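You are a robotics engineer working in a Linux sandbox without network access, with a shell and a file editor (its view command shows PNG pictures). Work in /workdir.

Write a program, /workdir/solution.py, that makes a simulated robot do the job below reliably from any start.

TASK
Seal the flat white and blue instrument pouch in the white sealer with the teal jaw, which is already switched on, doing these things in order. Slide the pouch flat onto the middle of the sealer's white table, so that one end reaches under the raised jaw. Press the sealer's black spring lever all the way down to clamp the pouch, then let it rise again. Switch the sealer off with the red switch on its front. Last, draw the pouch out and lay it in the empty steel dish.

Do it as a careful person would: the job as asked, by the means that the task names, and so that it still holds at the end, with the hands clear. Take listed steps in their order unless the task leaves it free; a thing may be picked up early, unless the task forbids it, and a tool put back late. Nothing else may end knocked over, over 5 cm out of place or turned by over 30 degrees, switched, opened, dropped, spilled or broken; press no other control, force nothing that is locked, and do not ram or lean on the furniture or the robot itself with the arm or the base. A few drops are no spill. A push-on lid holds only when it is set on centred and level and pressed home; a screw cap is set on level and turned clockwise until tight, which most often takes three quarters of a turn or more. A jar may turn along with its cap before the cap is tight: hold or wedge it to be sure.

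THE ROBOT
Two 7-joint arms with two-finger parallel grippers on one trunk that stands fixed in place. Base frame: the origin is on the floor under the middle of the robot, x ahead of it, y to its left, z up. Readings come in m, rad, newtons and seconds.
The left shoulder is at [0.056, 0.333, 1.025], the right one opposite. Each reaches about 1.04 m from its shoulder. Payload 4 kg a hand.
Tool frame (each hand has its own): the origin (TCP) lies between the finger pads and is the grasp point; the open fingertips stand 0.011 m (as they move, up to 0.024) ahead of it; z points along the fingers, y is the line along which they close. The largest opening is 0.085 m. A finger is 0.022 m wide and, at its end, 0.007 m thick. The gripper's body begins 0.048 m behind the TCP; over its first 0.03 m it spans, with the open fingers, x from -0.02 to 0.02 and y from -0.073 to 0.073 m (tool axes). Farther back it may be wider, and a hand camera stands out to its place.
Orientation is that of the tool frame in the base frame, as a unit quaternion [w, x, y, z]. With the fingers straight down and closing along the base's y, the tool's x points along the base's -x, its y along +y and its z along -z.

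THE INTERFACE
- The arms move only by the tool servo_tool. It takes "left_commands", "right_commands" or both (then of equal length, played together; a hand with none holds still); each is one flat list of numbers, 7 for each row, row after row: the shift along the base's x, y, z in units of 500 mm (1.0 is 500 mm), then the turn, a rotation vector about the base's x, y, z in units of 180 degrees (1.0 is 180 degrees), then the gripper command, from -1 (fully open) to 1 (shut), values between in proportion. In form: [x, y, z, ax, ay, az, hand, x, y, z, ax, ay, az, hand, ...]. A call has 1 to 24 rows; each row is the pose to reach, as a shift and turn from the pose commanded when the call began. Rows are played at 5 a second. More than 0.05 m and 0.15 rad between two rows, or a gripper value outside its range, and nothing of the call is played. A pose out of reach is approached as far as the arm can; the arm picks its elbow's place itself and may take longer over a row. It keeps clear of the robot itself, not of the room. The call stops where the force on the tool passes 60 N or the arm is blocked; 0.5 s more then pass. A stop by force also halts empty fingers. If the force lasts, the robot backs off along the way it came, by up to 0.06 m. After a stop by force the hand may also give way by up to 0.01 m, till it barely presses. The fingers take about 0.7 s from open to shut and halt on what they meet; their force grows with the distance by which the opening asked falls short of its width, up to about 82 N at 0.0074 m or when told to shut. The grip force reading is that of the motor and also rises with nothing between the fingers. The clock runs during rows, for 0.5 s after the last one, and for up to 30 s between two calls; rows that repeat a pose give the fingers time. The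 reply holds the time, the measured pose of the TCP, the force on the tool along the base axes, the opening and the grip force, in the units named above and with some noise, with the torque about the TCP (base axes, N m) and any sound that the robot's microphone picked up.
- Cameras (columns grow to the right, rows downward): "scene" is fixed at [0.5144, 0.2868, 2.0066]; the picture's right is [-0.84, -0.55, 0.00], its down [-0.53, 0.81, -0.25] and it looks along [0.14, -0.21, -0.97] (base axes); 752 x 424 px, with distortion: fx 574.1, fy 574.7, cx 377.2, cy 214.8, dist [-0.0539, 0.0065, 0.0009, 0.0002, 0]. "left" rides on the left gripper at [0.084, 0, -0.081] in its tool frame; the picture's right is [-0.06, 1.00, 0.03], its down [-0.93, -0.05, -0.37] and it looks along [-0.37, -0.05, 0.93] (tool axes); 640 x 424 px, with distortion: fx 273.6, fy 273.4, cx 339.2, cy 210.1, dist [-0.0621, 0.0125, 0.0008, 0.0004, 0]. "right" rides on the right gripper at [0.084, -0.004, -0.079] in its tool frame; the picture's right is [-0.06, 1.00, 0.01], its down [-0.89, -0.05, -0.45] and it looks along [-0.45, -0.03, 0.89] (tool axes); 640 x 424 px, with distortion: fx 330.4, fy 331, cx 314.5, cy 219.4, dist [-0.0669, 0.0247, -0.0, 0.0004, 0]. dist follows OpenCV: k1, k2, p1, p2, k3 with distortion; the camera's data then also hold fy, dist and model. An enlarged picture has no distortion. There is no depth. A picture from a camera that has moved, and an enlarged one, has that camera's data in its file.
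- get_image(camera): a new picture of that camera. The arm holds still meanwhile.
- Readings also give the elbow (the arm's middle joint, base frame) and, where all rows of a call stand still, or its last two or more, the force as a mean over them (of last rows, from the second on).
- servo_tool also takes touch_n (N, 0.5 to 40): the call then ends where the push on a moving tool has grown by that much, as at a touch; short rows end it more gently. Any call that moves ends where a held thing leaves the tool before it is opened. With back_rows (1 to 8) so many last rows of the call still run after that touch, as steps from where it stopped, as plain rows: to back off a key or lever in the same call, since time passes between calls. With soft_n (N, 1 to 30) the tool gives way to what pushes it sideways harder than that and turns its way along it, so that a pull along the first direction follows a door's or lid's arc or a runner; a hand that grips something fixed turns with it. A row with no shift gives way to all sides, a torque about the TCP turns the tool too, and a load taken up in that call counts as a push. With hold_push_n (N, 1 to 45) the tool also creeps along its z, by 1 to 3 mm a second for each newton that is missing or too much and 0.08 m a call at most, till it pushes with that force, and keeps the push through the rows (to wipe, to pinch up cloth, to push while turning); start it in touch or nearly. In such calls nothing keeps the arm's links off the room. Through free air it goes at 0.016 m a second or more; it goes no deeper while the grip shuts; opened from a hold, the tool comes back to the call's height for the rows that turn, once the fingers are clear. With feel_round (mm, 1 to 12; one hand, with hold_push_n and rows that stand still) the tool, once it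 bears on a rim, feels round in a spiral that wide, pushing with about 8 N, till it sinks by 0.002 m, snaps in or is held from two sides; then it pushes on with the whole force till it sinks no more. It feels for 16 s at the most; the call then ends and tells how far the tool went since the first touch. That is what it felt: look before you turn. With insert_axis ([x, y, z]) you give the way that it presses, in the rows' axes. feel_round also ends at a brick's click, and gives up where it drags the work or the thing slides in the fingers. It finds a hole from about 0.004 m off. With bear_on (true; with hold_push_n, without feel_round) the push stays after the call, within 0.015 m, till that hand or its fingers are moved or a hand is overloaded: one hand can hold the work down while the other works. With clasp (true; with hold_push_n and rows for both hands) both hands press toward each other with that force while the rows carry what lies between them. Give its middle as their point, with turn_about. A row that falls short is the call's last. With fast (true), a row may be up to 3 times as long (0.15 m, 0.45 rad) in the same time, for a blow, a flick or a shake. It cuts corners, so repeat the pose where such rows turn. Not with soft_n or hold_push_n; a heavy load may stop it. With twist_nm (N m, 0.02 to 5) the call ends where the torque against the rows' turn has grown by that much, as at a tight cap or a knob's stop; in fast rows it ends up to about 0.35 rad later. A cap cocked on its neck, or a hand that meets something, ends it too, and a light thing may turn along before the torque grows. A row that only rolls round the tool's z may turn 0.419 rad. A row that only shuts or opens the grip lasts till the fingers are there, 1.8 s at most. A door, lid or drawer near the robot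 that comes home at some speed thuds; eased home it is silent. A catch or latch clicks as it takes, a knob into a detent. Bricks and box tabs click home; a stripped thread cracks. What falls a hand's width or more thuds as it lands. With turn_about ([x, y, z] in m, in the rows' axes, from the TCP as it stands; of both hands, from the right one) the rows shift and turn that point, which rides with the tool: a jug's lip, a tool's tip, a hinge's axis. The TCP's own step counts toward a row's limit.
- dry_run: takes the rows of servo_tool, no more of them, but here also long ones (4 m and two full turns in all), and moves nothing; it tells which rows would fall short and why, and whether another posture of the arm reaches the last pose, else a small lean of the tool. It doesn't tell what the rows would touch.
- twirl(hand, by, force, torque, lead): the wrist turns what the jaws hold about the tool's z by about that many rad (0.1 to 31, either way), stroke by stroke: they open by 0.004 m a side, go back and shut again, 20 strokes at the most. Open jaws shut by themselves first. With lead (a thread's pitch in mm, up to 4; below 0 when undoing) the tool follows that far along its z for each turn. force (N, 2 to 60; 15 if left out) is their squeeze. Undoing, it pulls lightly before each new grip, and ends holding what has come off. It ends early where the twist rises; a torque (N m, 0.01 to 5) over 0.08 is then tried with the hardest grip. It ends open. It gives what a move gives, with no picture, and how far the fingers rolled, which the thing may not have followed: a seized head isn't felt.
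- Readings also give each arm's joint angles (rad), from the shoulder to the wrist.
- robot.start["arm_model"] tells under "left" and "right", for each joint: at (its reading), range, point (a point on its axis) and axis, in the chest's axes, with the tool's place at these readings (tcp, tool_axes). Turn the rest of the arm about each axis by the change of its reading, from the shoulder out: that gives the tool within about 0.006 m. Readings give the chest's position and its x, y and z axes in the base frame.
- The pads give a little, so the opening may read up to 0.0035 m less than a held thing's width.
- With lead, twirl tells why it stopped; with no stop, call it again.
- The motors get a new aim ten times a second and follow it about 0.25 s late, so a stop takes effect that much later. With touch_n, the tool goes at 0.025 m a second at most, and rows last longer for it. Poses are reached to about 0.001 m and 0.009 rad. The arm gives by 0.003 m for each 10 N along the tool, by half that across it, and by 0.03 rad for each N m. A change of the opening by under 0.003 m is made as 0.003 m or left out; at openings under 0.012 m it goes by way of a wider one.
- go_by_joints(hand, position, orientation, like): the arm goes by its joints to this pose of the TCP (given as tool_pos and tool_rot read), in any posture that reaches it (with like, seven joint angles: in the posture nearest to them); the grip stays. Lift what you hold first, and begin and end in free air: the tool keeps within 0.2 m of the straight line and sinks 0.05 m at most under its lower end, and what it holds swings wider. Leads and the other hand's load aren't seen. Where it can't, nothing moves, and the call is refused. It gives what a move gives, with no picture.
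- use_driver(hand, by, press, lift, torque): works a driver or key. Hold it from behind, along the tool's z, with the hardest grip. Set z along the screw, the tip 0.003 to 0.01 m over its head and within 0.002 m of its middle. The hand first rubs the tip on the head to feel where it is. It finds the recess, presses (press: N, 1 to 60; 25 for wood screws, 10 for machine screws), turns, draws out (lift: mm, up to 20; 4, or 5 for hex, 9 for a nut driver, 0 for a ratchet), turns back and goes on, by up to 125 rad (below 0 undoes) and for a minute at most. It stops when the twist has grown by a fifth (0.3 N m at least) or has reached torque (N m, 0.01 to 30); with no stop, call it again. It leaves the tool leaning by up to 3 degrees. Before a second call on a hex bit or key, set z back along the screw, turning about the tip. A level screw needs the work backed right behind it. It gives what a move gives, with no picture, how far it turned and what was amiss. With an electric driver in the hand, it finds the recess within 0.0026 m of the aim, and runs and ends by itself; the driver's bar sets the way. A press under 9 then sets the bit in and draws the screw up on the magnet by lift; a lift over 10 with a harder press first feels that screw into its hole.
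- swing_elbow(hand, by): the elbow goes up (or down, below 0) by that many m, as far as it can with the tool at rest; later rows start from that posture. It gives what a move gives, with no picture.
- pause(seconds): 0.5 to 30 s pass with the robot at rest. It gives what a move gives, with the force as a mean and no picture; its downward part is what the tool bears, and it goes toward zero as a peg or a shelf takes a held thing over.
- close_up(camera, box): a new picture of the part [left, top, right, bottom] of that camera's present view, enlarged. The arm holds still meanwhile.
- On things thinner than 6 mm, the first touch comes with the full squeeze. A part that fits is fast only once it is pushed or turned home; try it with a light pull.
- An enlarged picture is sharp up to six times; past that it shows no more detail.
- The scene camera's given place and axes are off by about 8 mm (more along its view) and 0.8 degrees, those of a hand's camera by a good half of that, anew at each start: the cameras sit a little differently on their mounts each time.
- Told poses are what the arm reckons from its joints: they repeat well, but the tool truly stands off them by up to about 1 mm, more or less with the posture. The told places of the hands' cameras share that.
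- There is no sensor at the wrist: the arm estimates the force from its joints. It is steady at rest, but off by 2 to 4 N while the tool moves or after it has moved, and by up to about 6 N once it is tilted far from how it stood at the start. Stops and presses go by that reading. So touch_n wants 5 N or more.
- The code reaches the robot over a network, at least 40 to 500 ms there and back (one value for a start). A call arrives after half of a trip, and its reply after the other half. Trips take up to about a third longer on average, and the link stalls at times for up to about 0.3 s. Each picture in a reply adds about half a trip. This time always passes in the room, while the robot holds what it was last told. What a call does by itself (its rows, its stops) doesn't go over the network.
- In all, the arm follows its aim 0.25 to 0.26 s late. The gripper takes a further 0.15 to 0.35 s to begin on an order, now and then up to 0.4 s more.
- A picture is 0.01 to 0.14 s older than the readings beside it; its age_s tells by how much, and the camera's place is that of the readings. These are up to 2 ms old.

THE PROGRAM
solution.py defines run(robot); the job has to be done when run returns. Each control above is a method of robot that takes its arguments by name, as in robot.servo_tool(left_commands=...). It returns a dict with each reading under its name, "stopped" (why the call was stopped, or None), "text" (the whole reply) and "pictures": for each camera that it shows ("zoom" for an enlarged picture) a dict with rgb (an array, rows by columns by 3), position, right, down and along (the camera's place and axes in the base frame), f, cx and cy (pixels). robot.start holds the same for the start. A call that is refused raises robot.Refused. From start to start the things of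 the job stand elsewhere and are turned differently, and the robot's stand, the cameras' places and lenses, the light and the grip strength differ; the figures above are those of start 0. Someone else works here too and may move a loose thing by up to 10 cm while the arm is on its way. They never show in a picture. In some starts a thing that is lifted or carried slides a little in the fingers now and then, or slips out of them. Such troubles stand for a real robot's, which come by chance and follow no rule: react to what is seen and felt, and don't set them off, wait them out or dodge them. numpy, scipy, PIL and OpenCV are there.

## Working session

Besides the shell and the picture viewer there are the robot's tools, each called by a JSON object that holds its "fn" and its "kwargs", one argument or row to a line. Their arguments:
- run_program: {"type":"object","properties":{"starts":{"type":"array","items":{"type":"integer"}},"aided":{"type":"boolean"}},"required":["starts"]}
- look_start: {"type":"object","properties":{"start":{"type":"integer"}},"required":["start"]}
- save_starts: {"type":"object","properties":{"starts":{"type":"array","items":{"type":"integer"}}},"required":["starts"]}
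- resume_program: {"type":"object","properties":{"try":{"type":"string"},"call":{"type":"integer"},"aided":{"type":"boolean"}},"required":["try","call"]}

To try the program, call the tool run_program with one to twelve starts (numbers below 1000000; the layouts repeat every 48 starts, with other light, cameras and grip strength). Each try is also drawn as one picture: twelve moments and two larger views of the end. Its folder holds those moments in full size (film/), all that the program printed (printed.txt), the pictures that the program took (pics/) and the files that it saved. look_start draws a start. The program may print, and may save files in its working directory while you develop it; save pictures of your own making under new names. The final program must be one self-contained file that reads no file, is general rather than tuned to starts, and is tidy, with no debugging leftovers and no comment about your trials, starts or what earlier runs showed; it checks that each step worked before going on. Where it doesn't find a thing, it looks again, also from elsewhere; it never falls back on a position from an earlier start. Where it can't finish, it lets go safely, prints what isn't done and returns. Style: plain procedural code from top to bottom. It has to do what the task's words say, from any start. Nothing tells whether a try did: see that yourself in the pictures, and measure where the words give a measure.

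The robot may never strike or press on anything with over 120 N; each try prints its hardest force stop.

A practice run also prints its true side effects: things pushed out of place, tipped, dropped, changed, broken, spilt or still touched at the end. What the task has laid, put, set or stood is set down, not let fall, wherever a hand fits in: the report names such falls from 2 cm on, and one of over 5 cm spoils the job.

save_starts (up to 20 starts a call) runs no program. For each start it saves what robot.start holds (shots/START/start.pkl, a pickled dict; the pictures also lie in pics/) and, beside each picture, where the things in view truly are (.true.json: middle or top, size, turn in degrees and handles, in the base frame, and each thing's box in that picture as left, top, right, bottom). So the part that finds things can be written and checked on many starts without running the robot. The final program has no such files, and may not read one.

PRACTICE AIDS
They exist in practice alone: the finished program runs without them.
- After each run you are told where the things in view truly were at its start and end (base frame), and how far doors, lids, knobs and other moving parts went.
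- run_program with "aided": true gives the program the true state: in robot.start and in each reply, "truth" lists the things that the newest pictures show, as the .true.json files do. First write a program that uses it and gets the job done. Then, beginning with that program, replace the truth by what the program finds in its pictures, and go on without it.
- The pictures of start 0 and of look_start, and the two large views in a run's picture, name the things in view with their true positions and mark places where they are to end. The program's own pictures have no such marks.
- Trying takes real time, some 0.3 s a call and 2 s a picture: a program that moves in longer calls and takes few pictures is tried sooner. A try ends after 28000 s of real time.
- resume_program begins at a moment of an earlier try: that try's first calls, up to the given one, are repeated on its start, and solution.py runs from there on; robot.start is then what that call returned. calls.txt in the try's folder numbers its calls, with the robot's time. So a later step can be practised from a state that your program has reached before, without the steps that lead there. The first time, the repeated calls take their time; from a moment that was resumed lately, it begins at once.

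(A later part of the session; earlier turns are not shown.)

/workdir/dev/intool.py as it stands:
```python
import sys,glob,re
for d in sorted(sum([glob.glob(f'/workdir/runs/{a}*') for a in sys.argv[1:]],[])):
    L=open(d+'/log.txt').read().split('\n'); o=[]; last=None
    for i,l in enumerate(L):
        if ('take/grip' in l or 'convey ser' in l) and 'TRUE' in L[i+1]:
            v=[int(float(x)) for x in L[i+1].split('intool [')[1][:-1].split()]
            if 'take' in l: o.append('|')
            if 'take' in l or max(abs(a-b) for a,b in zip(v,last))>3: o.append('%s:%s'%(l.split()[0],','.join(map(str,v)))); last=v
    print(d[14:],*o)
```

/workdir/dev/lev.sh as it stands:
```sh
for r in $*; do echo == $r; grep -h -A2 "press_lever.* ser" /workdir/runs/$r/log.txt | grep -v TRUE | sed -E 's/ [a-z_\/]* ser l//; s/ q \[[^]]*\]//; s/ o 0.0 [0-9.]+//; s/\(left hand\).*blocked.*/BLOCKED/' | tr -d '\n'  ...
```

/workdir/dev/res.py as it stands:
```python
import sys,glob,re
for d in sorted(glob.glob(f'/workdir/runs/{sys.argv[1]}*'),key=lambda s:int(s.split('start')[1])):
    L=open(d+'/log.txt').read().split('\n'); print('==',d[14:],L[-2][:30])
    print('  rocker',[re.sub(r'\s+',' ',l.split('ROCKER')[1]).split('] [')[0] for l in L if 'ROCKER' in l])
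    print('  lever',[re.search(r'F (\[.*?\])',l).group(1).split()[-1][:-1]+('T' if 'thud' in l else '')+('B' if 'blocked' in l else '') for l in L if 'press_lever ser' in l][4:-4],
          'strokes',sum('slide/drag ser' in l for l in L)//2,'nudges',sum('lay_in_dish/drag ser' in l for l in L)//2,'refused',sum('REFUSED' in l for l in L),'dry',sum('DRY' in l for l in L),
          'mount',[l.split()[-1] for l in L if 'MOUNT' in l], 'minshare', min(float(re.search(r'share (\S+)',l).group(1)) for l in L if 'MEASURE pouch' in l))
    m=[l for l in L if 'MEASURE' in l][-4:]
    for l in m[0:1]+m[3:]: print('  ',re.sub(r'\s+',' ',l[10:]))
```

{"fn": "run_program", "kwargs": {
  "starts": [17,18,19,22,23,24],
  "aided": true
}}

```text
start 17: the program ran to its end; ended at 410 s after 179 calls; force stops 0; side effects: none; picture: runs/034_start17/film.png
truly, at the start (base frame, m): instrument pouch middle [0.571, 0.216, 0.861], turned -147.0 degrees; sealer table top [0.863, 0.137, 0.906], turned -94.0 degrees; sealer lever middle [0.924, 0.133, 0.981], turned to -0.0 degrees (shut 0.0, open 28.0); pouch sealer power switch middle [0.75, 0.069, 0.884], turned to 12.0 degrees (shut -12.0, open 12.0); instrument dish middle [0.703, -0.154, 0.864], turned -77.0 degrees
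truly, at the end (base frame, m): instrument pouch middle [0.698, -0.159, 0.865], turned -167.0 degrees; sealer table top [0.864, 0.137, 0.906], turned -93.0 degrees; sealer lever middle [0.925, 0.134, 0.981], turned to -0.0 degrees (shut 0.0, open 28.0); pouch sealer power switch middle [0.751, 0.069, 0.884], turned to -12.0 degrees (shut -12.0, open 12.0); instrument dish middle [0.703, -0.155, 0.864], turned -77.0 degrees; sponge middle [0.618, -0.412, 0.872]; autoclave vent valve middle [0.642, 0.522, 0.941], turned to 0.0 degrees (shut 0.0, open 90.0)
truly, parts that move: sealer lever turns from 0 (shut) to 28 (open) degrees: -0 at the start, -0 to 18.9 on the way, -0 at the end; pouch sealer power switch turns from -12 (shut) to 12 (open) degrees: 12 at the start, -12 to 12 on the way, -12 at the end; autoclave vent valve turns from 0 (shut) to 90 (open) degrees: 0 at the start, 0 to 0 on the way, 0 at the end; cleaning drawer slides from 0 (shut) to 450 (open) mm: 0 at the start, 0 to 0 on the way, 0 at the end; ultrasonic bath lid turns from 0 (shut) to 100 (open) degrees: -0 at the start, -0 to -0 on the way, -0 at the end; ultrasonic bath start button slides from 0 (shut) to 3 (open) mm: -0 at the start, -0 to -0 on the way, -0 at the end; glove drawer slides from 0 (shut) to 450 (open) mm: 0 at the start, 0 to 0 on the way, 0 at the end; autoclave door turns from 0 (shut) to 105 (open) degrees: 0 at the start, 0 to 0 on the way, 0 at the end

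start 18: the program ran to its end; ended at 322 s after 165 calls; force stops 0; side effects: none; picture: runs/034_start18/film.png
truly, at the start (base frame, m): instrument pouch middle [0.648, 0.04, 0.855], turned 107.0 degrees; sealer table top [0.908, 0.137, 0.9], turned -96.0 degrees; sealer lever middle [0.969, 0.131, 0.975], turned to -0.0 degrees (shut 0.0, open 28.0); pouch sealer power switch middle [0.793, 0.073, 0.879], turned to 12.0 degrees (shut -12.0, open 12.0); instrument dish middle [0.644, -0.154, 0.858], turned -16.0 degrees
truly, at the end (base frame, m): instrument pouch middle [0.651, -0.158, 0.859], turned 73.0 degrees; sealer table top [0.908, 0.137, 0.9], turned -96.0 degrees; sealer lever middle [0.969, 0.131, 0.975], turned to -0.0 degrees (shut 0.0, open 28.0); pouch sealer power switch middle [0.793, 0.073, 0.878], turned to -12.0 degrees (shut -12.0, open 12.0); instrument dish middle [0.65, -0.156, 0.858], turned -17.0 degrees; sponge middle [0.634, -0.383, 0.867]
truly, parts that move: sealer lever turns from 0 (shut) to 28 (open) degrees: -0 at the start, -0 to 19.3 on the way, -0 at the end; pouch sealer power switch turns from -12 (shut) to 12 (open) degrees: 12 at the start, -12 to 12 on the way, -12 at the end; cleaning drawer slides from 0 (shut) to 450 (open) mm: 0 at the start, 0 to 0 on the way, 0 at the end; autoclave vent valve turns from 0 (shut) to 90 (open) degrees: 0 at the start, 0 to 0 on the way, 0 at the end; autoclave power switch turns from -12 (shut) to 12 (open) degrees: -12 at the start, -12 to -12 on the way, -12 at the end; ultrasonic bath lid turns from 0 (shut) to 100 (open) degrees: -0 at the start, -0 to -0 on the way, -0 at the end; ultrasonic bath start button slides from 0 (shut) to 3 (open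) mm: -0 at the start, -0 to -0 on the way, -0 at the end; autoclave door turns from 0 (shut) to 105 (open) degrees: 0 at the start, 0 to 0 on the way, 0 at the end

start 19: the program ran to its end; ended at 445 s after 195 calls; force stops 0; side effects: none; picture: runs/034_start19/film.png
truly, at the start (base frame, m): instrument pouch middle [0.583, 0.23, 0.87], turned 143.0 degrees; sealer table top [0.856, 0.23, 0.915], turned -85.0 degrees; sealer lever middle [0.917, 0.236, 0.99], turned to -0.0 degrees (shut 0.0, open 28.0); pouch sealer power switch middle [0.755, 0.145, 0.893], turned to 12.0 degrees (shut -12.0, open 12.0); instrument dish middle [0.651, -0.058, 0.873], turned -5.0 degrees
truly, at the end (base frame, m): instrument pouch middle [0.656, -0.059, 0.874], turned 84.0 degrees; sealer table top [0.856, 0.23, 0.915], turned -85.0 degrees; sealer lever middle [0.917, 0.236, 0.99], turned to -0.0 degrees (shut 0.0, open 28.0); pouch sealer power switch middle [0.755, 0.145, 0.893], turned to -12.0 degrees (shut -12.0, open 12.0); instrument dish middle [0.655, -0.058, 0.873], turned -6.0 degrees; sponge middle [0.676, -0.37, 0.881]
truly, parts that move: sealer lever turns from 0 (shut) to 28 (open) degrees: -0 at the start, -0 to 27.4 on the way, -0 at the end; pouch sealer power switch turns from -12 (shut) to 12 (open) degrees: 12 at the start, -12 to 12 on the way, -12 at the end; autoclave start button slides from 0 (shut) to 3 (open) mm: -0 at the start, -0 to -0 on the way, -0 at the end; autoclave power switch turns from -12 (shut) to 12 (open) degrees: -12 at the start, -12 to -12 on the way, -12 at the end; autoclave vent valve turns from 0 (shut) to 90 (open) degrees: 0 at the start, 0 to 0 on the way, 0 at the end; cleaning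 drawer slides from 0 (shut) to 450 (open) mm: 0 at the start, 0 to 0 on the way, 0 at the end; ultrasonic bath lid turns from 0 (shut) to 100 (open) degrees: -0 at the start, -0 to -0 on the way, -0 at the end; ultrasonic bath start button slides from 0 (shut) to 3 (open) mm: -0 at the start, -0 to -0 on the way, -0 at the end

start 22: the program ran to its end; ended at 392 s after 197 calls; force stops 0; side effects: none; picture: runs/034_start22/film.png
truly, at the start (base frame, m): instrument pouch middle [0.593, 0.123, 0.874], turned -32.0 degrees; sealer table top [0.83, 0.096, 0.919], turned -108.0 degrees; sealer lever middle [0.888, 0.077, 0.994], turned to -0.0 degrees (shut 0.0, open 28.0); pouch sealer power switch middle [0.703, 0.058, 0.898], turned to 12.0 degrees (shut -12.0, open 12.0); instrument dish middle [0.631, -0.236, 0.877], turned -99.0 degrees
truly, at the end (base frame, m): instrument pouch middle [0.631, -0.232, 0.878], turned -8.0 degrees; sealer table top [0.83, 0.096, 0.919], turned -108.0 degrees; sealer lever middle [0.888, 0.077, 0.994], turned to -0.0 degrees (shut 0.0, open 28.0); pouch sealer power switch middle [0.703, 0.058, 0.897], turned to -12.0 degrees (shut -12.0, open 12.0); instrument dish middle [0.631, -0.234, 0.877], turned -98.0 degrees; sponge middle [0.631, -0.484, 0.886]; autoclave vent valve middle [0.663, 0.467, 0.954], turned to 0.0 degrees (shut 0.0, open 90.0)
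truly, parts that move: sealer lever turns from 0 (shut) to 28 (open) degrees: -0 at the start, -0 to 27.4 on the way, -0 at the end; pouch sealer power switch turns from -12 (shut) to 12 (open) degrees: 12 at the start, -12 to 12 on the way, -12 at the end; autoclave vent valve turns from 0 (shut) to 90 (open) degrees: 0 at the start, 0 to 0 on the way, 0 at the end; cleaning drawer slides from 0 (shut) to 450 (open) mm: 0 at the start, 0 to 0 on the way, 0 at the end; ultrasonic bath lid turns from 0 (shut) to 100 (open) degrees: -0 at the start, -0 to -0 on the way, -0 at the end; glove drawer slides from 0 (shut) to 450 (open) mm: 0 at the start, 0 to 0 on the way, 0 at the end; autoclave door turns from 0 (shut) to 105 (open) degrees: 0 at the start, 0 to 0 on the way, 0 at the end; ultrasonic bath start button slides from 0 (shut) to 3 (open) mm: -0 at the start, -0 to -0 on the way, -0 at the end

start 23: the program ran to its end; ended at 376 s after 188 calls; force stops 0; side effects: none; picture: runs/034_start23/film.png
truly, at the start (base frame, m): instrument pouch middle [0.631, 0.179, 0.867], turned -49.0 degrees; sealer table top [0.856, 0.156, 0.912], turned -92.0 degrees; sealer lever middle [0.917, 0.154, 0.987], turned to -0.0 degrees (shut 0.0, open 28.0); pouch sealer power switch middle [0.745, 0.085, 0.89], turned to 12.0 degrees (shut -12.0, open 12.0); instrument dish middle [0.65, -0.169, 0.87], turned 68.0 degrees
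truly, at the end (base frame, m): instrument pouch middle [0.651, -0.162, 0.871], turned -22.0 degrees; sealer table top [0.856, 0.156, 0.912], turned -92.0 degrees; sealer lever middle [0.917, 0.154, 0.987], turned to -0.0 degrees (shut 0.0, open 28.0); pouch sealer power switch middle [0.745, 0.085, 0.89], turned to -12.0 degrees (shut -12.0, open 12.0); instrument dish middle [0.652, -0.164, 0.87], turned 68.0 degrees; sponge middle [0.656, -0.357, 0.878]; autoclave vent valve middle [0.623, 0.534, 0.947], turned to 0.0 degrees (shut 0.0, open 90.0)
truly, parts that move: sealer lever turns from 0 (shut) to 28 (open) degrees: -0 at the start, -0 to 17.8 on the way, -0 at the end; pouch sealer power switch turns from -12 (shut) to 12 (open) degrees: 12 at the start, -12 to 12 on the way, -12 at the end; autoclave vent valve turns from 0 (shut) to 90 (open) degrees: 0 at the start, 0 to 0 on the way, 0 at the end; cleaning drawer slides from 0 (shut) to 450 (open) mm: 0 at the start, 0 to 0 on the way, 0 at the end; ultrasonic bath lid turns from 0 (shut) to 100 (open) degrees: -0 at the start, -0 to -0 on the way, -0 at the end; ultrasonic bath start button slides from 0 (shut) to 3 (open) mm: -0 at the start, -0 to -0 on the way, -0 at the end; glove drawer slides from 0 (shut) to 450 (open) mm: 0 at the start, 0 to 0 on the way, 0 at the end

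start 24: the program ran to its end; ended at 427 s after 192 calls; force stops 0; side effects: none; picture: runs/034_start24/film.png
truly, at the start (base frame, m): instrument pouch middle [0.592, 0.188, 0.856], turned 108.0 degrees; sealer table top [0.873, 0.085, 0.901], turned -95.0 degrees; sealer lever middle [0.933, 0.079, 0.976], turned to -0.0 degrees (shut 0.0, open 28.0); pouch sealer power switch middle [0.758, 0.02, 0.879], turned to 12.0 degrees (shut -12.0, open 12.0); instrument dish middle [0.675, -0.245, 0.859], turned 4.0 degrees
truly, at the end (base frame, m): instrument pouch middle [0.681, -0.249, 0.86], turned 94.0 degrees; sealer table top [0.867, 0.085, 0.901], turned -95.0 degrees; sealer lever middle [0.928, 0.079, 0.976], turned to -0.0 degrees (shut 0.0, open 28.0); pouch sealer power switch middle [0.752, 0.02, 0.879], turned to -12.0 degrees (shut -12.0, open 12.0); instrument dish middle [0.679, -0.246, 0.859], turned 4.0 degrees; sponge middle [0.602, -0.46, 0.867]; autoclave start button middle [0.667, 0.451, 1.021], slid to -0.0 (shut 0.0, open 0.003); autoclave power switch middle [0.671, 0.501, 1.021], turned to -12.0 degrees (shut -12.0, open 12.0); autoclave vent valve middle [0.663, 0.476, 0.936], turned to 0.0 degrees (shut 0.0, open 90.0)
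truly, parts that move: sealer lever turns from 0 (shut) to 28 (open) degrees: -0 at the start, -0 to 15.8 on the way, -0 at the end; pouch sealer power switch turns from -12 (shut) to 12 (open) degrees: 12 at the start, -12 to 12 on the way, -12 at the end; autoclave start button slides from 0 (shut) to 3 (open) mm: -0 at the start, -0 to -0 on the way, -0 at the end; autoclave power switch turns from -12 (shut) to 12 (open) degrees: -12 at the start, -12 to -12 on the way, -12 at the end; autoclave vent valve turns from 0 (shut) to 90 (open) degrees: 0 at the start, 0 to 0 on the way, 0 at the end; cleaning drawer slides from 0 (shut) to 450 (open) mm: 0 at the start, 0 to 0 on the way, 0 at the end; ultrasonic bath lid turns from 0 (shut) to 100 (open) degrees: -0 at the start, -0 to -0 on the way, -0 at the end; ultrasonic bath start button slides from 0 (shut) to 3 (open) mm: -0 at the start, -0 to -0 on the way, -0 at the end
```

```bash
cd /workdir; sed -i "s/ if 'press_lever ser' in l\]\[4:-4\]/ if 'press_lever ser' in l][1:-2]/" dev/res.py; python3 dev/res.py 034; cat runs/034*/printed.txt;  python3 dev/intool.py 034; sh dev/lev.sh 034_start24 | cut -c1-200 | head -6
```

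```text
== 034_start17 cpu 14.568135091
  rocker [' [0.0002 0.0355] 12.0 [0.752, 0.069, 0.884]', ' [0.0004 0.0355] 12.0 [0.752, 0.069, 0.884]', ' [0.0005 0.0249] -12.0 [0.753, 0.069, 0.884]']
  lever ['12.2', '16.6TB', '3.6'] strokes 5 nudges 0 refused 1 dry 0 mount ['1.00', '0.95'] minshare 0.55
    dish [ 0.7021 -0.1558 0.8567] hd 102.7 sc 0.995 tilt 0.0 0.0 share 0.99 err [-0.9 -0.8 0.7] -0.3
    pouch [ 0.6975 -0.159 0.8621] hd -77.2 sc 0.993 tilt -0.6 -0.3 share 1.00 err [-0.5 -0. 2.1] -0.2
== 034_start18 cpu 11.850973501999999
  rocker [' [-0.0009 0.0365] 12.0 [0.794, 0.073, 0.878]', ' [-0.0009 0.0245] -12.0 [0.794, 0.073, 0.878]']
  lever ['7.5', '11.7TB'] strokes 5 nudges 0 refused 0 dry 0 mount ['1.00', '1.00'] minshare 0.98
    dish [ 0.6488 -0.1549 0.8497] hd 163.1 sc 1.001 tilt 0.0 0.0 share 1.00 err [-1.2 1.1 -0.3] 0.1
    pouch [ 0.6532 -0.1585 0.8561] hd 163.1 sc 0.998 tilt -1.4 -1.7 share 1.00 err [ 2.2 -0.5 2.1] 0.1
== 034_start19 cpu 15.126130336
  rocker [' [-0.0006 0.037 ] 12.0 [0.757, 0.146, 0.893]', ' [-0.0011 0.025 ] -12.0 [0.757, 0.146, 0.893]']
  lever ['3.0', '10.1T'] strokes 9 nudges 0 refused 0 dry 0 mount ['1.00', '0.97'] minshare 1.0
    dish [ 0.6526 -0.0575 0.8652] hd 174.1 sc 1.001 tilt 0.0 0.0 share 1.00 err [-2.4 0.5 0.2] 0.1
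    pouch [ 0.658 -0.0588 0.8715] hd 174.2 sc 0.998 tilt -1.8 -1.4 share 1.00 err [2. 0.2 2.5] 0.2
== 034_start22 cpu 15.354090888
  rocker [' [-0.0023 0.0375] 12.0 [0.705, 0.058, 0.897]', ' [-0.0024 0.0375] 11.9 [0.705, 0.058, 0.897]', ' [-0.0026 0.025 ] -12.0 [0.705, 0.057, 0.897]']
  lever ['7.2', '19.7T', '6.0'] strokes 8 nudges 0 refused 1 dry 0 mount ['1.00', '0.98'] minshare 0.97
    dish [ 0.6305 -0.2347 0.8706] hd 81.9 sc 0.988 tilt 0.0 0.0 share 0.98 err [-0.5 -0.7 1.6] -0.1
    pouch [ 0.6302 -0.2339 0.8753] hd 81.8 sc 0.993 tilt -0.7 0.3 share 1.00 err [-0.8 -1.9 2.3] -0.2
== 034_start23 cpu 15.632157734
  rocker [' [-0.0015 0.037 ] 12.0 [0.747, 0.085, 0.89]', ' [-0.0013 0.0251] -12.0 [0.747, 0.085, 0.89]']
  lever ['11.9', '16.4TB'] strokes 7 nudges 0 refused 1 dry 0 mount ['0.88', '0.88', '0.88', '1.00'] minshare 0.98
    dish [ 0.6527 -0.1648 0.862 ] hd 68.2 sc 0.997 tilt 0.0 0.0 share 1.00 err [ 0.7 -0.8 -0. ] 0.2
    pouch [ 0.6522 -0.1624 0.8658] hd 67.9 sc 1.006 tilt 0.6 0.3 share 1.00 err [ 1.2 -0.4 -0.2] -0.1
== 034_start24 cpu 16.218201915
  rocker [' [-0.0003 0.035 ] 12.0 [0.754, 0.02, 0.879]', ' [-0.0002 0.0224] -12.0 [0.754, 0.02, 0.879]']
  lever ['14.6', '22.7TB', '6.6'] strokes 7 nudges 0 refused 1 dry 0 mount ['1.00', '1.00'] minshare 0.98
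    dish [ 0.6784 -0.2462 0.8512] hd 4.1 sc 0.994 tilt 0.0 0.0 share 1.00 err [-0.6 -0.2 0.2] 0.1
    pouch [ 0.6819 -0.2496 0.8567] hd 183.9 sc 0.993 tilt -1.2 -0.8 share 1.00 err [ 0.9 -0.6 1.7] -0.1
034_start17 | 85:-1,-5,92 | 155:-2,-4,95
034_start18 | 73:1,5,93 | 145:1,-4,93
034_start19 | 89:0,-4,95 | 175:0,-4,95
034_start22 | 88:1,-3,93 | 175:-2,3,93
034_start23 | 87:0,-4,92 | 167:-1,4,92
034_start24 | 83:0,-4,93 84:0,-3,97 86:-1,-1,105 87:-2,-5,104 | 173:0,-4,94
== 034_start24
110 228.7 [0.9286, 0.0773, 1.0537] F [0.5, 1.3, 1.8] LEVER -0.0
111 231.6 [0.8994, 0.0808, 1.0255] F [11.0, 0.2, 14.6] LEVER 8.6 ANGLE 8.6
112 236.8 [0.8917, 0.0804, 1.0072] F [5.5, 0.8, 22.7] thud stopped in row 20 BLOCKED LEVER 15.8
--113 240.3 [0.9238, 0.0774, 1.0332] F [-4.4, 0.2, 6.6] LEVER -0.0
114 243.4 [0.7024, 0.1022, 0.9742] F [-0.6, 1.0, 3.2] LEVER -0.0
```

View /workdir/runs/034_start24/film.png

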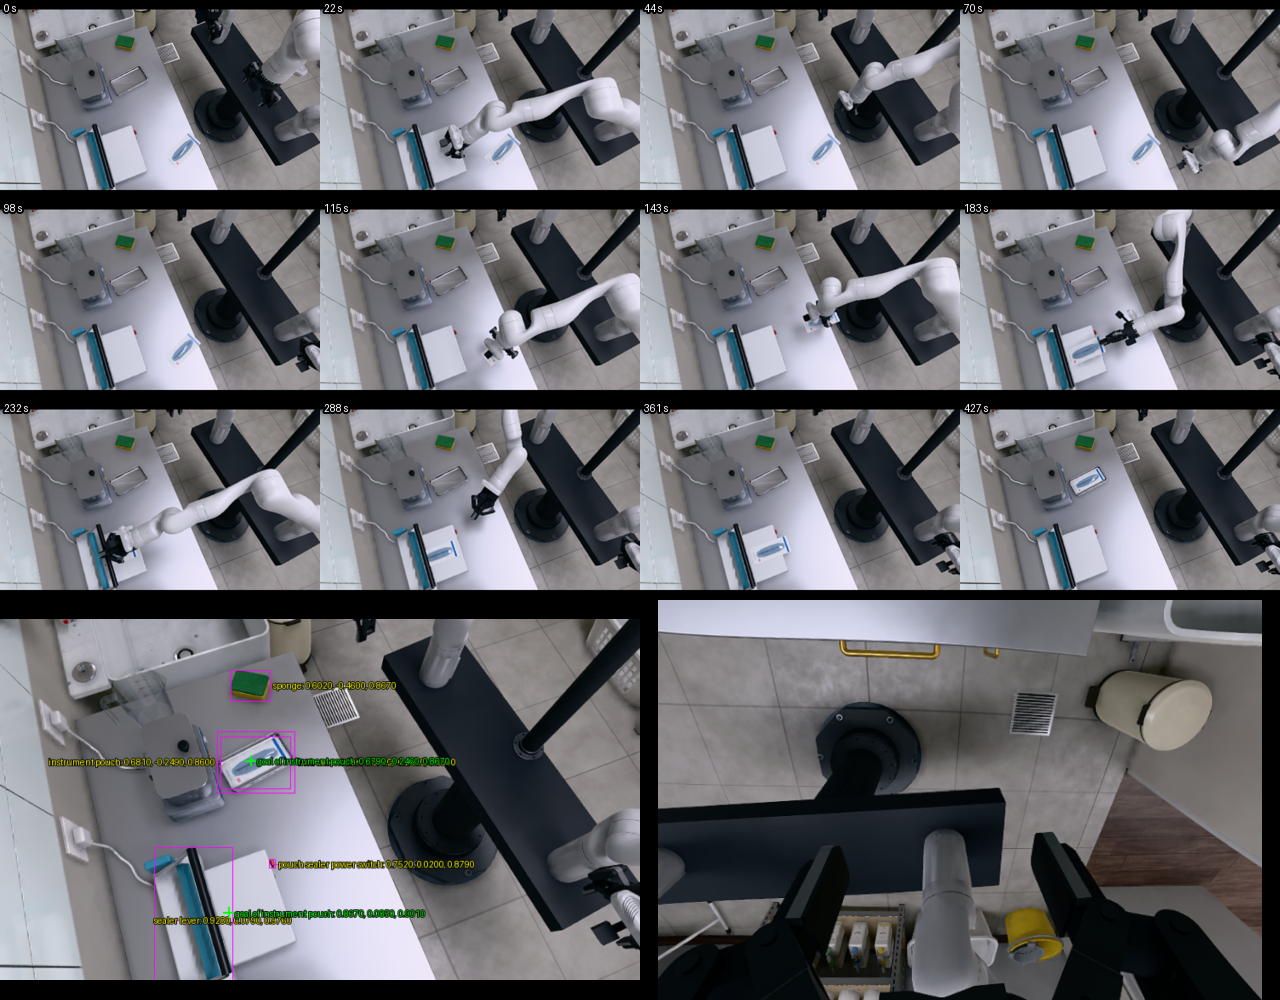

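{"fn": "run_program", "kwargs": {
  "starts": [25,26,27,28,29,30,32,33,34,35],
  "aided": true
}}

```text
start 25: the program ran to its end; ended at 411 s after 190 calls; force stops 0; side effects: none; picture: runs/035_start25/film.png
truly, at the start (base frame, m): instrument pouch middle [0.641, 0.214, 0.863], turned 5.0 degrees; sealer table top [0.881, 0.117, 0.908], turned -105.0 degrees; sealer lever middle [0.94, 0.102, 0.983], turned to -0.0 degrees (shut 0.0, open 28.0); pouch sealer power switch middle [0.757, 0.072, 0.886], turned to 12.0 degrees (shut -12.0, open 12.0); instrument dish middle [0.625, -0.15, 0.866], turned -15.0 degrees
truly, at the end (base frame, m): instrument pouch middle [0.629, -0.15, 0.867], turned 75.0 degrees; sealer table top [0.881, 0.117, 0.908], turned -105.0 degrees; sealer lever middle [0.94, 0.102, 0.983], turned to -0.0 degrees (shut 0.0, open 28.0); pouch sealer power switch middle [0.757, 0.072, 0.886], turned to -12.0 degrees (shut -12.0, open 12.0); instrument dish middle [0.627, -0.151, 0.866], turned -15.0 degrees; sponge middle [0.645, -0.406, 0.874]
truly, parts that move: sealer lever turns from 0 (shut) to 28 (open) degrees: -0 at the start, -0 to 17.5 on the way, -0 at the end; pouch sealer power switch turns from -12 (shut) to 12 (open) degrees: 12 at the start, -12 to 12 on the way, -12 at the end; cleaning drawer slides from 0 (shut) to 450 (open) mm: 0 at the start, 0 to 0 on the way, 0 at the end; autoclave vent valve turns from 0 (shut) to 90 (open) degrees: 0 at the start, 0 to 0 on the way, 0 at the end; ultrasonic bath lid turns from 0 (shut) to 100 (open) degrees: -0 at the start, -0 to -0 on the way, -0 at the end; glove drawer slides from 0 (shut) to 450 (open) mm: 0 at the start, 0 to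 0 on the way, 0 at the end; ultrasonic bath start button slides from 0 (shut) to 3 (open) mm: -0 at the start, -0 to -0 on the way, -0 at the end

start 26: the program ran to its end; ended at 492 s after 210 calls; force stops 0; side effects: none; picture: runs/035_start26/film.png
truly, at the start (base frame, m): instrument pouch middle [0.586, 0.358, 0.866], turned 139.0 degrees; sealer table top [0.839, 0.213, 0.912], turned -86.0 degrees; sealer lever middle [0.9, 0.217, 0.987], turned to -0.0 degrees (shut 0.0, open 28.0); pouch sealer power switch middle [0.737, 0.13, 0.89], turned to 12.0 degrees (shut -12.0, open 12.0); instrument dish middle [0.656, -0.14, 0.87], turned 109.0 degrees; autoclave power switch middle [0.62, 0.597, 1.032], turned to -12.0 degrees (shut -12.0, open 12.0)
truly, at the end (base frame, m): instrument pouch middle [0.658, -0.143, 0.87], turned 19.0 degrees; sealer table top [0.839, 0.213, 0.912], turned -86.0 degrees; sealer lever middle [0.9, 0.217, 0.987], turned to -0.0 degrees (shut 0.0, open 28.0); pouch sealer power switch middle [0.737, 0.13, 0.89], turned to -12.0 degrees (shut -12.0, open 12.0); instrument dish middle [0.657, -0.141, 0.87], turned 109.0 degrees; sponge middle [0.614, -0.342, 0.878]; autoclave vent valve middle [0.614, 0.572, 0.947], turned to 0.0 degrees (shut 0.0, open 90.0)
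truly, parts that move: sealer lever turns from 0 (shut) to 28 (open) degrees: -0 at the start, -0 to 27.5 on the way, -0 at the end; pouch sealer power switch turns from -12 (shut) to 12 (open) degrees: 12 at the start, -12 to 12 on the way, -12 at the end; autoclave power switch turns from -12 (shut) to 12 (open) degrees: -12 at the start, -12 to -12 on the way, -12 at the end; autoclave vent valve turns from 0 (shut) to 90 (open) degrees: 0 at the start, 0 to 0 on the way, 0 at the end; cleaning drawer slides from 0 (shut) to 450 (open) mm: 0 at the start, 0 to 0 on the way, 0 at the end; ultrasonic bath lid turns from 0 (shut) to 100 (open) degrees: -0 at the start, -0 to -0 on the way, -0 at the end; glove drawer slides from 0 (shut) to 450 (open) mm: 0 at the start, 0 to 0 on the way, 0 at the end; ultrasonic bath start button slides from 0 (shut) to 3 (open) mm: -0 at the start, -0 to -0 on the way, -0 at the end
seal_pouch: the pouch is not where it was

start 27: the program ran to its end; ended at 416 s after 199 calls; force stops 0; side effects: none; picture: runs/035_start27/film.png
truly, at the start (base frame, m): instrument pouch middle [0.66, 0.011, 0.863], turned 124.0 degrees; sealer table top [0.893, 0.128, 0.909], turned -96.0 degrees; sealer lever middle [0.954, 0.122, 0.984], turned to -0.0 degrees (shut 0.0, open 28.0); pouch sealer power switch middle [0.778, 0.064, 0.887], turned to 12.0 degrees (shut -12.0, open 12.0); instrument dish middle [0.646, -0.186, 0.867], turned -100.0 degrees
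truly, at the end (base frame, m): instrument pouch middle [0.649, -0.182, 0.867], turned 170.0 degrees; sealer table top [0.893, 0.128, 0.909], turned -96.0 degrees; sealer lever middle [0.954, 0.122, 0.984], turned to -0.0 degrees (shut 0.0, open 28.0); pouch sealer power switch middle [0.778, 0.064, 0.886], turned to -12.0 degrees (shut -12.0, open 12.0); instrument dish middle [0.646, -0.182, 0.867], turned -100.0 degrees
truly, parts that move: sealer lever turns from 0 (shut) to 28 (open) degrees: -0 at the start, -0 to 27.4 on the way, -0 at the end; pouch sealer power switch turns from -12 (shut) to 12 (open) degrees: 12 at the start, -12 to 12 on the way, -12 at the end; cleaning drawer slides from 0 (shut) to 450 (open) mm: 0 at the start, 0 to 0 on the way, 0 at the end; autoclave vent valve turns from 0 (shut) to 90 (open) degrees: 0 at the start, 0 to 0 on the way, 0 at the end; ultrasonic bath lid turns from 0 (shut) to 100 (open) degrees: -0 at the start, -0 to -0 on the way, -0 at the end; ultrasonic bath start button slides from 0 (shut) to 3 (open) mm: -0 at the start, -0 to -0 on the way, -0 at the end; glove drawer slides from 0 (shut) to 450 (open) mm: 0 at the start, 0 to 0 on the way, 0 at the end; autoclave start button slides from 0 (shut) to 3 (open) mm: -0 at the start, -0 to -0 on the way, -0 at the end

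start 28: the program ran to its end; ended at 506 s after 213 calls; force stops 0; side effects: none; picture: runs/035_start28/film.png
truly, at the start (base frame, m): instrument pouch middle [0.575, 0.126, 0.862], turned 98.0 degrees; sealer table top [0.883, 0.143, 0.907], turned -89.0 degrees; sealer lever middle [0.944, 0.143, 0.982], turned to -0.0 degrees (shut 0.0, open 28.0); pouch sealer power switch middle [0.776, 0.066, 0.886], turned to 12.0 degrees (shut -12.0, open 12.0); instrument dish middle [0.68, -0.161, 0.865], turned -64.0 degrees
truly, at the end (base frame, m): instrument pouch middle [0.676, -0.166, 0.866], turned 26.0 degrees; sealer table top [0.883, 0.142, 0.907], turned -89.0 degrees; sealer lever middle [0.944, 0.143, 0.982], turned to -0.0 degrees (shut 0.0, open 28.0); pouch sealer power switch middle [0.776, 0.066, 0.885], turned to -12.0 degrees (shut -12.0, open 12.0); instrument dish middle [0.681, -0.162, 0.865], turned -64.0 degrees; sponge middle [0.629, -0.432, 0.874]; autoclave vent valve middle [0.654, 0.506, 0.942], turned to 0.0 degrees (shut 0.0, open 90.0)
truly, parts that move: sealer lever turns from 0 (shut) to 28 (open) degrees: -0 at the start, -0 to 20.6 on the way, -0 at the end; pouch sealer power switch turns from -12 (shut) to 12 (open) degrees: 12 at the start, -12 to 12 on the way, -12 at the end; autoclave vent valve turns from 0 (shut) to 90 (open) degrees: 0 at the start, 0 to 0 on the way, 0 at the end; cleaning drawer slides from 0 (shut) to 450 (open) mm: 0 at the start, 0 to 0 on the way, 0 at the end; ultrasonic bath lid turns from 0 (shut) to 100 (open) degrees: -0 at the start, -0 to -0 on the way, -0 at the end; glove drawer slides from 0 (shut) to 450 (open) mm: 0 at the start, 0 to 0 on the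 way, 0 at the end; ultrasonic bath start button slides from 0 (shut) to 3 (open) mm: -0 at the start, -0 to -0 on the way, -0 at the end; autoclave door turns from 0 (shut) to 105 (open) degrees: 0 at the start, 0 to 0 on the way, 0 at the end

start 29: the program ran to its end; ended at 398 s after 194 calls; force stops 0; side effects: none; picture: runs/035_start29/film.png
truly, at the start (base frame, m): instrument pouch middle [0.572, 0.261, 0.868], turned 10.0 degrees; sealer table top [0.831, 0.205, 0.914], turned -85.0 degrees; sealer lever middle [0.892, 0.21, 0.989], turned to -0.0 degrees (shut 0.0, open 28.0); pouch sealer power switch middle [0.729, 0.122, 0.892], turned to 12.0 degrees (shut -12.0, open 12.0); instrument dish middle [0.669, -0.098, 0.872], turned 144.0 degrees
truly, at the end (base frame, m): instrument pouch middle [0.669, -0.101, 0.872], turned 54.0 degrees; sealer table top [0.831, 0.205, 0.914], turned -85.0 degrees; sealer lever middle [0.892, 0.21, 0.989], turned to -0.0 degrees (shut 0.0, open 28.0); pouch sealer power switch middle [0.729, 0.122, 0.891], turned to -12.0 degrees (shut -12.0, open 12.0); instrument dish middle [0.672, -0.099, 0.872], turned 143.0 degrees; sponge middle [0.722, -0.345, 0.88]
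truly, parts that move: sealer lever turns from 0 (shut) to 28 (open) degrees: -0 at the start, -0 to 27.4 on the way, -0 at the end; pouch sealer power switch turns from -12 (shut) to 12 (open) degrees: 12 at the start, -12 to 12 on the way, -12 at the end; autoclave start button slides from 0 (shut) to 3 (open) mm: -0 at the start, -0 to -0 on the way, -0 at the end; autoclave power switch turns from -12 (shut) to 12 (open) degrees: -12 at the start, -12 to -12 on the way, -12 at the end; autoclave vent valve turns from 0 (shut) to 90 (open) degrees: 0 at the start, 0 to 0 on the way, 0 at the end; ultrasonic bath start button slides from 0 (shut) to 3 (open) mm: -0 at the start, -0 to -0 on the way, -0 at the end; cleaning drawer slides from 0 (shut) to 450 (open) mm: 0 at the start, 0 to 0 on the way, 0 at the end; ultrasonic bath lid turns from 0 (shut) to 100 (open) degrees: -0 at the start, -0 to -0 on the way, -0 at the end

start 30: the program ran to its end; ended at 400 s after 164 calls; force stops 0; side effects: none; picture: runs/035_start30/film.png
truly, at the start (base frame, m): instrument pouch middle [0.607, 0.119, 0.858], turned 116.0 degrees; sealer table top [0.832, 0.212, 0.904], turned -89.0 degrees; sealer lever middle [0.893, 0.213, 0.979], turned to -0.0 degrees (shut 0.0, open 28.0); pouch sealer power switch middle [0.725, 0.135, 0.882], turned to 12.0 degrees (shut -12.0, open 12.0); instrument dish middle [0.669, -0.189, 0.862], turned 128.0 degrees
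truly, at the end (base frame, m): instrument pouch middle [0.671, -0.193, 0.862], turned 38.0 degrees; sealer table top [0.833, 0.212, 0.904], turned -89.0 degrees; sealer lever middle [0.893, 0.213, 0.979], turned to -0.0 degrees (shut 0.0, open 28.0); pouch sealer power switch middle [0.725, 0.135, 0.882], turned to -12.0 degrees (shut -12.0, open 12.0); instrument dish middle [0.671, -0.191, 0.862], turned 128.0 degrees; autoclave vent valve middle [0.58, 0.578, 0.939], turned to 0.0 degrees (shut 0.0, open 90.0); sponge middle [0.696, -0.368, 0.87]
truly, parts that move: sealer lever turns from 0 (shut) to 28 (open) degrees: -0 at the start, -0 to 27.4 on the way, -0 at the end; pouch sealer power switch turns from -12 (shut) to 12 (open) degrees: 12 at the start, -12 to 12 on the way, -12 at the end; autoclave start button slides from 0 (shut) to 3 (open) mm: -0 at the start, -0 to -0 on the way, -0 at the end; autoclave power switch turns from -12 (shut) to 12 (open) degrees: -12 at the start, -12 to -12 on the way, -12 at the end; autoclave vent valve turns from 0 (shut) to 90 (open) degrees: 0 at the start, 0 to 0 on the way, 0 at the end; cleaning drawer slides from 0 (shut) to 450 (open) mm: 0 at the start, 0 to 0 on the way, 0 at the end; ultrasonic bath lid turns from 0 (shut) to 100 (open) degrees: -0 at the start, -0 to -0 on the way, -0 at the end; ultrasonic bath start button slides from 0 (shut) to 3 (open) mm: -0 at the start, -0 to -0 on the way, -0 at the end

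start 32: the program ran to its end; ended at 467 s after 256 calls; force stops 0; side effects: none; picture: runs/035_start32/film.png
truly, at the start (base frame, m): instrument pouch middle [0.595, 0.423, 0.868], turned 133.0 degrees; sealer table top [0.852, 0.251, 0.914], turned -87.0 degrees; sealer lever middle [0.913, 0.255, 0.989], turned to -0.0 degrees (shut 0.0, open 28.0); pouch sealer power switch middle [0.748, 0.17, 0.892], turned to 12.0 degrees (shut -12.0, open 12.0); instrument dish middle [0.623, -0.16, 0.872], turned -60.0 degrees
truly, at the end (base frame, m): instrument pouch middle [0.626, -0.161, 0.872], turned 30.0 degrees; sealer table top [0.852, 0.251, 0.914], turned -87.0 degrees; sealer lever middle [0.913, 0.255, 0.989], turned to -0.0 degrees (shut 0.0, open 28.0); pouch sealer power switch middle [0.748, 0.17, 0.892], turned to -12.0 degrees (shut -12.0, open 12.0); instrument dish middle [0.626, -0.163, 0.872], turned -60.0 degrees; sponge middle [0.659, -0.333, 0.88]; autoclave vent valve middle [0.587, 0.607, 0.949], turned to 0.0 degrees (shut 0.0, open 90.0)
truly, parts that move: sealer lever turns from 0 (shut) to 28 (open) degrees: -0 at the start, -0 to 20.9 on the way, -0 at the end; pouch sealer power switch turns from -12 (shut) to 12 (open) degrees: 12 at the start, -12 to 12 on the way, -12 at the end; autoclave power switch turns from -12 (shut) to 12 (open) degrees: -12 at the start, -12 to -12 on the way, -12 at the end; autoclave vent valve turns from 0 (shut) to 90 (open) degrees: 0 at the start, 0 to 0 on the way, 0 at the end; cleaning drawer slides from 0 (shut) to 450 (open) mm: 0 at the start, 0 to 0 on the way, 0 at the end; ultrasonic bath lid turns from 0 (shut) to 100 (open) degrees: -0 at the start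, -0 to -0 on the way, -0 at the end; ultrasonic bath start button slides from 0 (shut) to 3 (open) mm: -0 at the start, -0 to -0 on the way, -0 at the end; glove drawer slides from 0 (shut) to 450 (open) mm: 0 at the start, 0 to 0 on the way, 0 at the end
lay_in_dish: the pouch still rests on the dish's rim
lay_in_dish: the pouch still rests on the dish's rim
lay_in_dish: the pouch still rests on the dish's rim
lay_in_dish: the pouch still rests on the dish's rim
lay_in_dish: the pouch still rests on the dish's rim
lay_in_dish: the pouch still rests on the dish's rim
Not done: laying the pouch in the dish

start 33: the program ran to its end; ended at 386 s after 181 calls; force stops 0; side effects: none; picture: runs/035_start33/film.png
truly, at the start (base frame, m): instrument pouch middle [0.536, 0.156, 0.859], turned -111.0 degrees; sealer table top [0.835, 0.275, 0.905], turned -86.0 degrees; sealer lever middle [0.896, 0.279, 0.98], turned to -0.0 degrees (shut 0.0, open 28.0); pouch sealer power switch middle [0.732, 0.192, 0.883], turned to 12.0 degrees (shut -12.0, open 12.0); instrument dish middle [0.646, -0.096, 0.863], turned 110.0 degrees; autoclave start button middle [0.572, 0.602, 1.025], slid to -0.0 (shut 0.0, open 0.003)
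truly, at the end (base frame, m): instrument pouch middle [0.641, -0.093, 0.863], turned 20.0 degrees; sealer table top [0.835, 0.275, 0.905], turned -86.0 degrees; sealer lever middle [0.896, 0.279, 0.98], turned to -0.0 degrees (shut 0.0, open 28.0); pouch sealer power switch middle [0.732, 0.192, 0.883], turned to -12.0 degrees (shut -12.0, open 12.0); instrument dish middle [0.645, -0.094, 0.863], turned 110.0 degrees; sponge middle [0.645, -0.31, 0.871]
truly, parts that move: sealer lever turns from 0 (shut) to 28 (open) degrees: -0 at the start, -0 to 19 on the way, -0 at the end; pouch sealer power switch turns from -12 (shut) to 12 (open) degrees: 12 at the start, -12 to 12 on the way, -12 at the end; autoclave start button slides from 0 (shut) to 3 (open) mm: -0 at the start, -0 to -0 on the way, -0 at the end; autoclave vent valve turns from 0 (shut) to 90 (open) degrees: 0 at the start, 0 to 0 on the way, 0 at the end; cleaning drawer slides from 0 (shut) to 450 (open) mm: 0 at the start, 0 to 0 on the way, 0 at the end; ultrasonic bath lid turns from 0 (shut) to 100 (open) degrees: -0 at the start, -0 to -0 on the way, -0 at the end; ultrasonic bath start button slides from 0 (shut) to 3 (open) mm: -0 at the start, -0 to -0 on the way, -0 at the end; glove drawer slides from 0 (shut) to 450 (open) mm: 0 at the start, 0 to 0 on the way, 0 at the end

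start 34: the program ran to its end; ended at 408 s after 188 calls; force stops 0; side effects: none; picture: runs/035_start34/film.png
truly, at the start (base frame, m): instrument pouch middle [0.702, 0.174, 0.869], turned 10.0 degrees; sealer table top [0.895, 0.088, 0.914], turned -96.0 degrees; sealer lever middle [0.956, 0.082, 0.99], turned to -0.0 degrees (shut 0.0, open 28.0); pouch sealer power switch middle [0.78, 0.024, 0.893], turned to 12.0 degrees (shut -12.0, open 12.0); instrument dish middle [0.59, -0.039, 0.873], turned -159.0 degrees
truly, at the end (base frame, m): instrument pouch middle [0.593, -0.04, 0.873], turned 111.0 degrees; sealer table top [0.895, 0.088, 0.914], turned -96.0 degrees; sealer lever middle [0.956, 0.082, 0.99], turned to -0.0 degrees (shut 0.0, open 28.0); pouch sealer power switch middle [0.78, 0.024, 0.892], turned to -12.0 degrees (shut -12.0, open 12.0); instrument dish middle [0.59, -0.039, 0.873], turned -159.0 degrees; sponge middle [0.679, -0.352, 0.881]
truly, parts that move: sealer lever turns from 0 (shut) to 28 (open) degrees: -0 at the start, -0 to 27.4 on the way, -0 at the end; pouch sealer power switch turns from -12 (shut) to 12 (open) degrees: 12 at the start, -12 to 12 on the way, -12 at the end; autoclave vent valve turns from 0 (shut) to 90 (open) degrees: 0 at the start, 0 to 0 on the way, 0 at the end; cleaning drawer slides from 0 (shut) to 450 (open) mm: 0 at the start, 0 to 0 on the way, 0 at the end; ultrasonic bath lid turns from 0 (shut) to 100 (open) degrees: -0 at the start, -0 to -0 on the way, -0 at the end; ultrasonic bath start button slides from 0 (shut) to 3 (open) mm: -0 at the start, -0 to -0 on the way, -0 at the end; glove drawer slides from 0 (shut) to 450 (open) mm: 0 at the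 start, 0 to 0 on the way, 0 at the end

start 35: the program ran to its end; ended at 450 s after 223 calls; force stops 0; side effects: none; picture: runs/035_start35/film.png
truly, at the start (base frame, m): instrument pouch middle [0.597, 0.038, 0.857], turned -6.0 degrees; sealer table top [0.857, 0.194, 0.902], turned -91.0 degrees; sealer lever middle [0.918, 0.193, 0.978], turned to -0.0 degrees (shut 0.0, open 28.0); pouch sealer power switch middle [0.748, 0.12, 0.881], turned to 12.0 degrees (shut -12.0, open 12.0); instrument dish middle [0.564, -0.231, 0.86], turned -88.0 degrees; autoclave start button middle [0.587, 0.5, 1.022], slid to -0.0 (shut 0.0, open 0.003); autoclave power switch middle [0.585, 0.55, 1.022], turned to -12.0 degrees (shut -12.0, open 12.0); autoclave vent valve middle [0.58, 0.525, 0.937], turned to 0.0 degrees (shut 0.0, open 90.0)
truly, at the end (base frame, m): instrument pouch middle [0.56, -0.233, 0.861], turned -178.0 degrees; sealer table top [0.857, 0.194, 0.902], turned -91.0 degrees; sealer lever middle [0.918, 0.193, 0.978], turned to -0.0 degrees (shut 0.0, open 28.0); pouch sealer power switch middle [0.748, 0.12, 0.88], turned to -12.0 degrees (shut -12.0, open 12.0); instrument dish middle [0.564, -0.231, 0.86], turned -88.0 degrees; autoclave power switch middle [0.585, 0.55, 1.022], turned to -12.0 degrees (shut -12.0, open 12.0); autoclave vent valve middle [0.58, 0.525, 0.937], turned to 0.0 degrees (shut 0.0, open 90.0); sponge middle [0.673, -0.367, 0.869]
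truly, parts that move: sealer lever turns from 0 (shut) to 28 (open) degrees: -0 at the start, -0 to 16.9 on the way, -0 at the end; pouch sealer power switch turns from -12 (shut) to 12 (open) degrees: 12 at the start, -12 to 12 on the way, -12 at the end; autoclave start button slides from 0 (shut) to 3 (open) mm: -0 at the start, -0 to -0 on the way, -0 at the end; autoclave power switch turns from -12 (shut) to 12 (open) degrees: -12 at the start, -12 to -12 on the way, -12 at the end; autoclave vent valve turns from 0 (shut) to 90 (open) degrees: 0 at the start, 0 to 0 on the way, 0 at the end; cleaning drawer slides from 0 (shut) to 450 (open) mm: 0 at the start, 0 to 0 on the way, 0 at the end; ultrasonic bath lid turns from 0 (shut) to 100 (open) degrees: -0 at the start, -0 to -0 on the way, -0 at the end; autoclave door turns from 0 (shut) to 105 (open) degrees: 0 at the start, 0 to 0 on the way, 0 at the end
```

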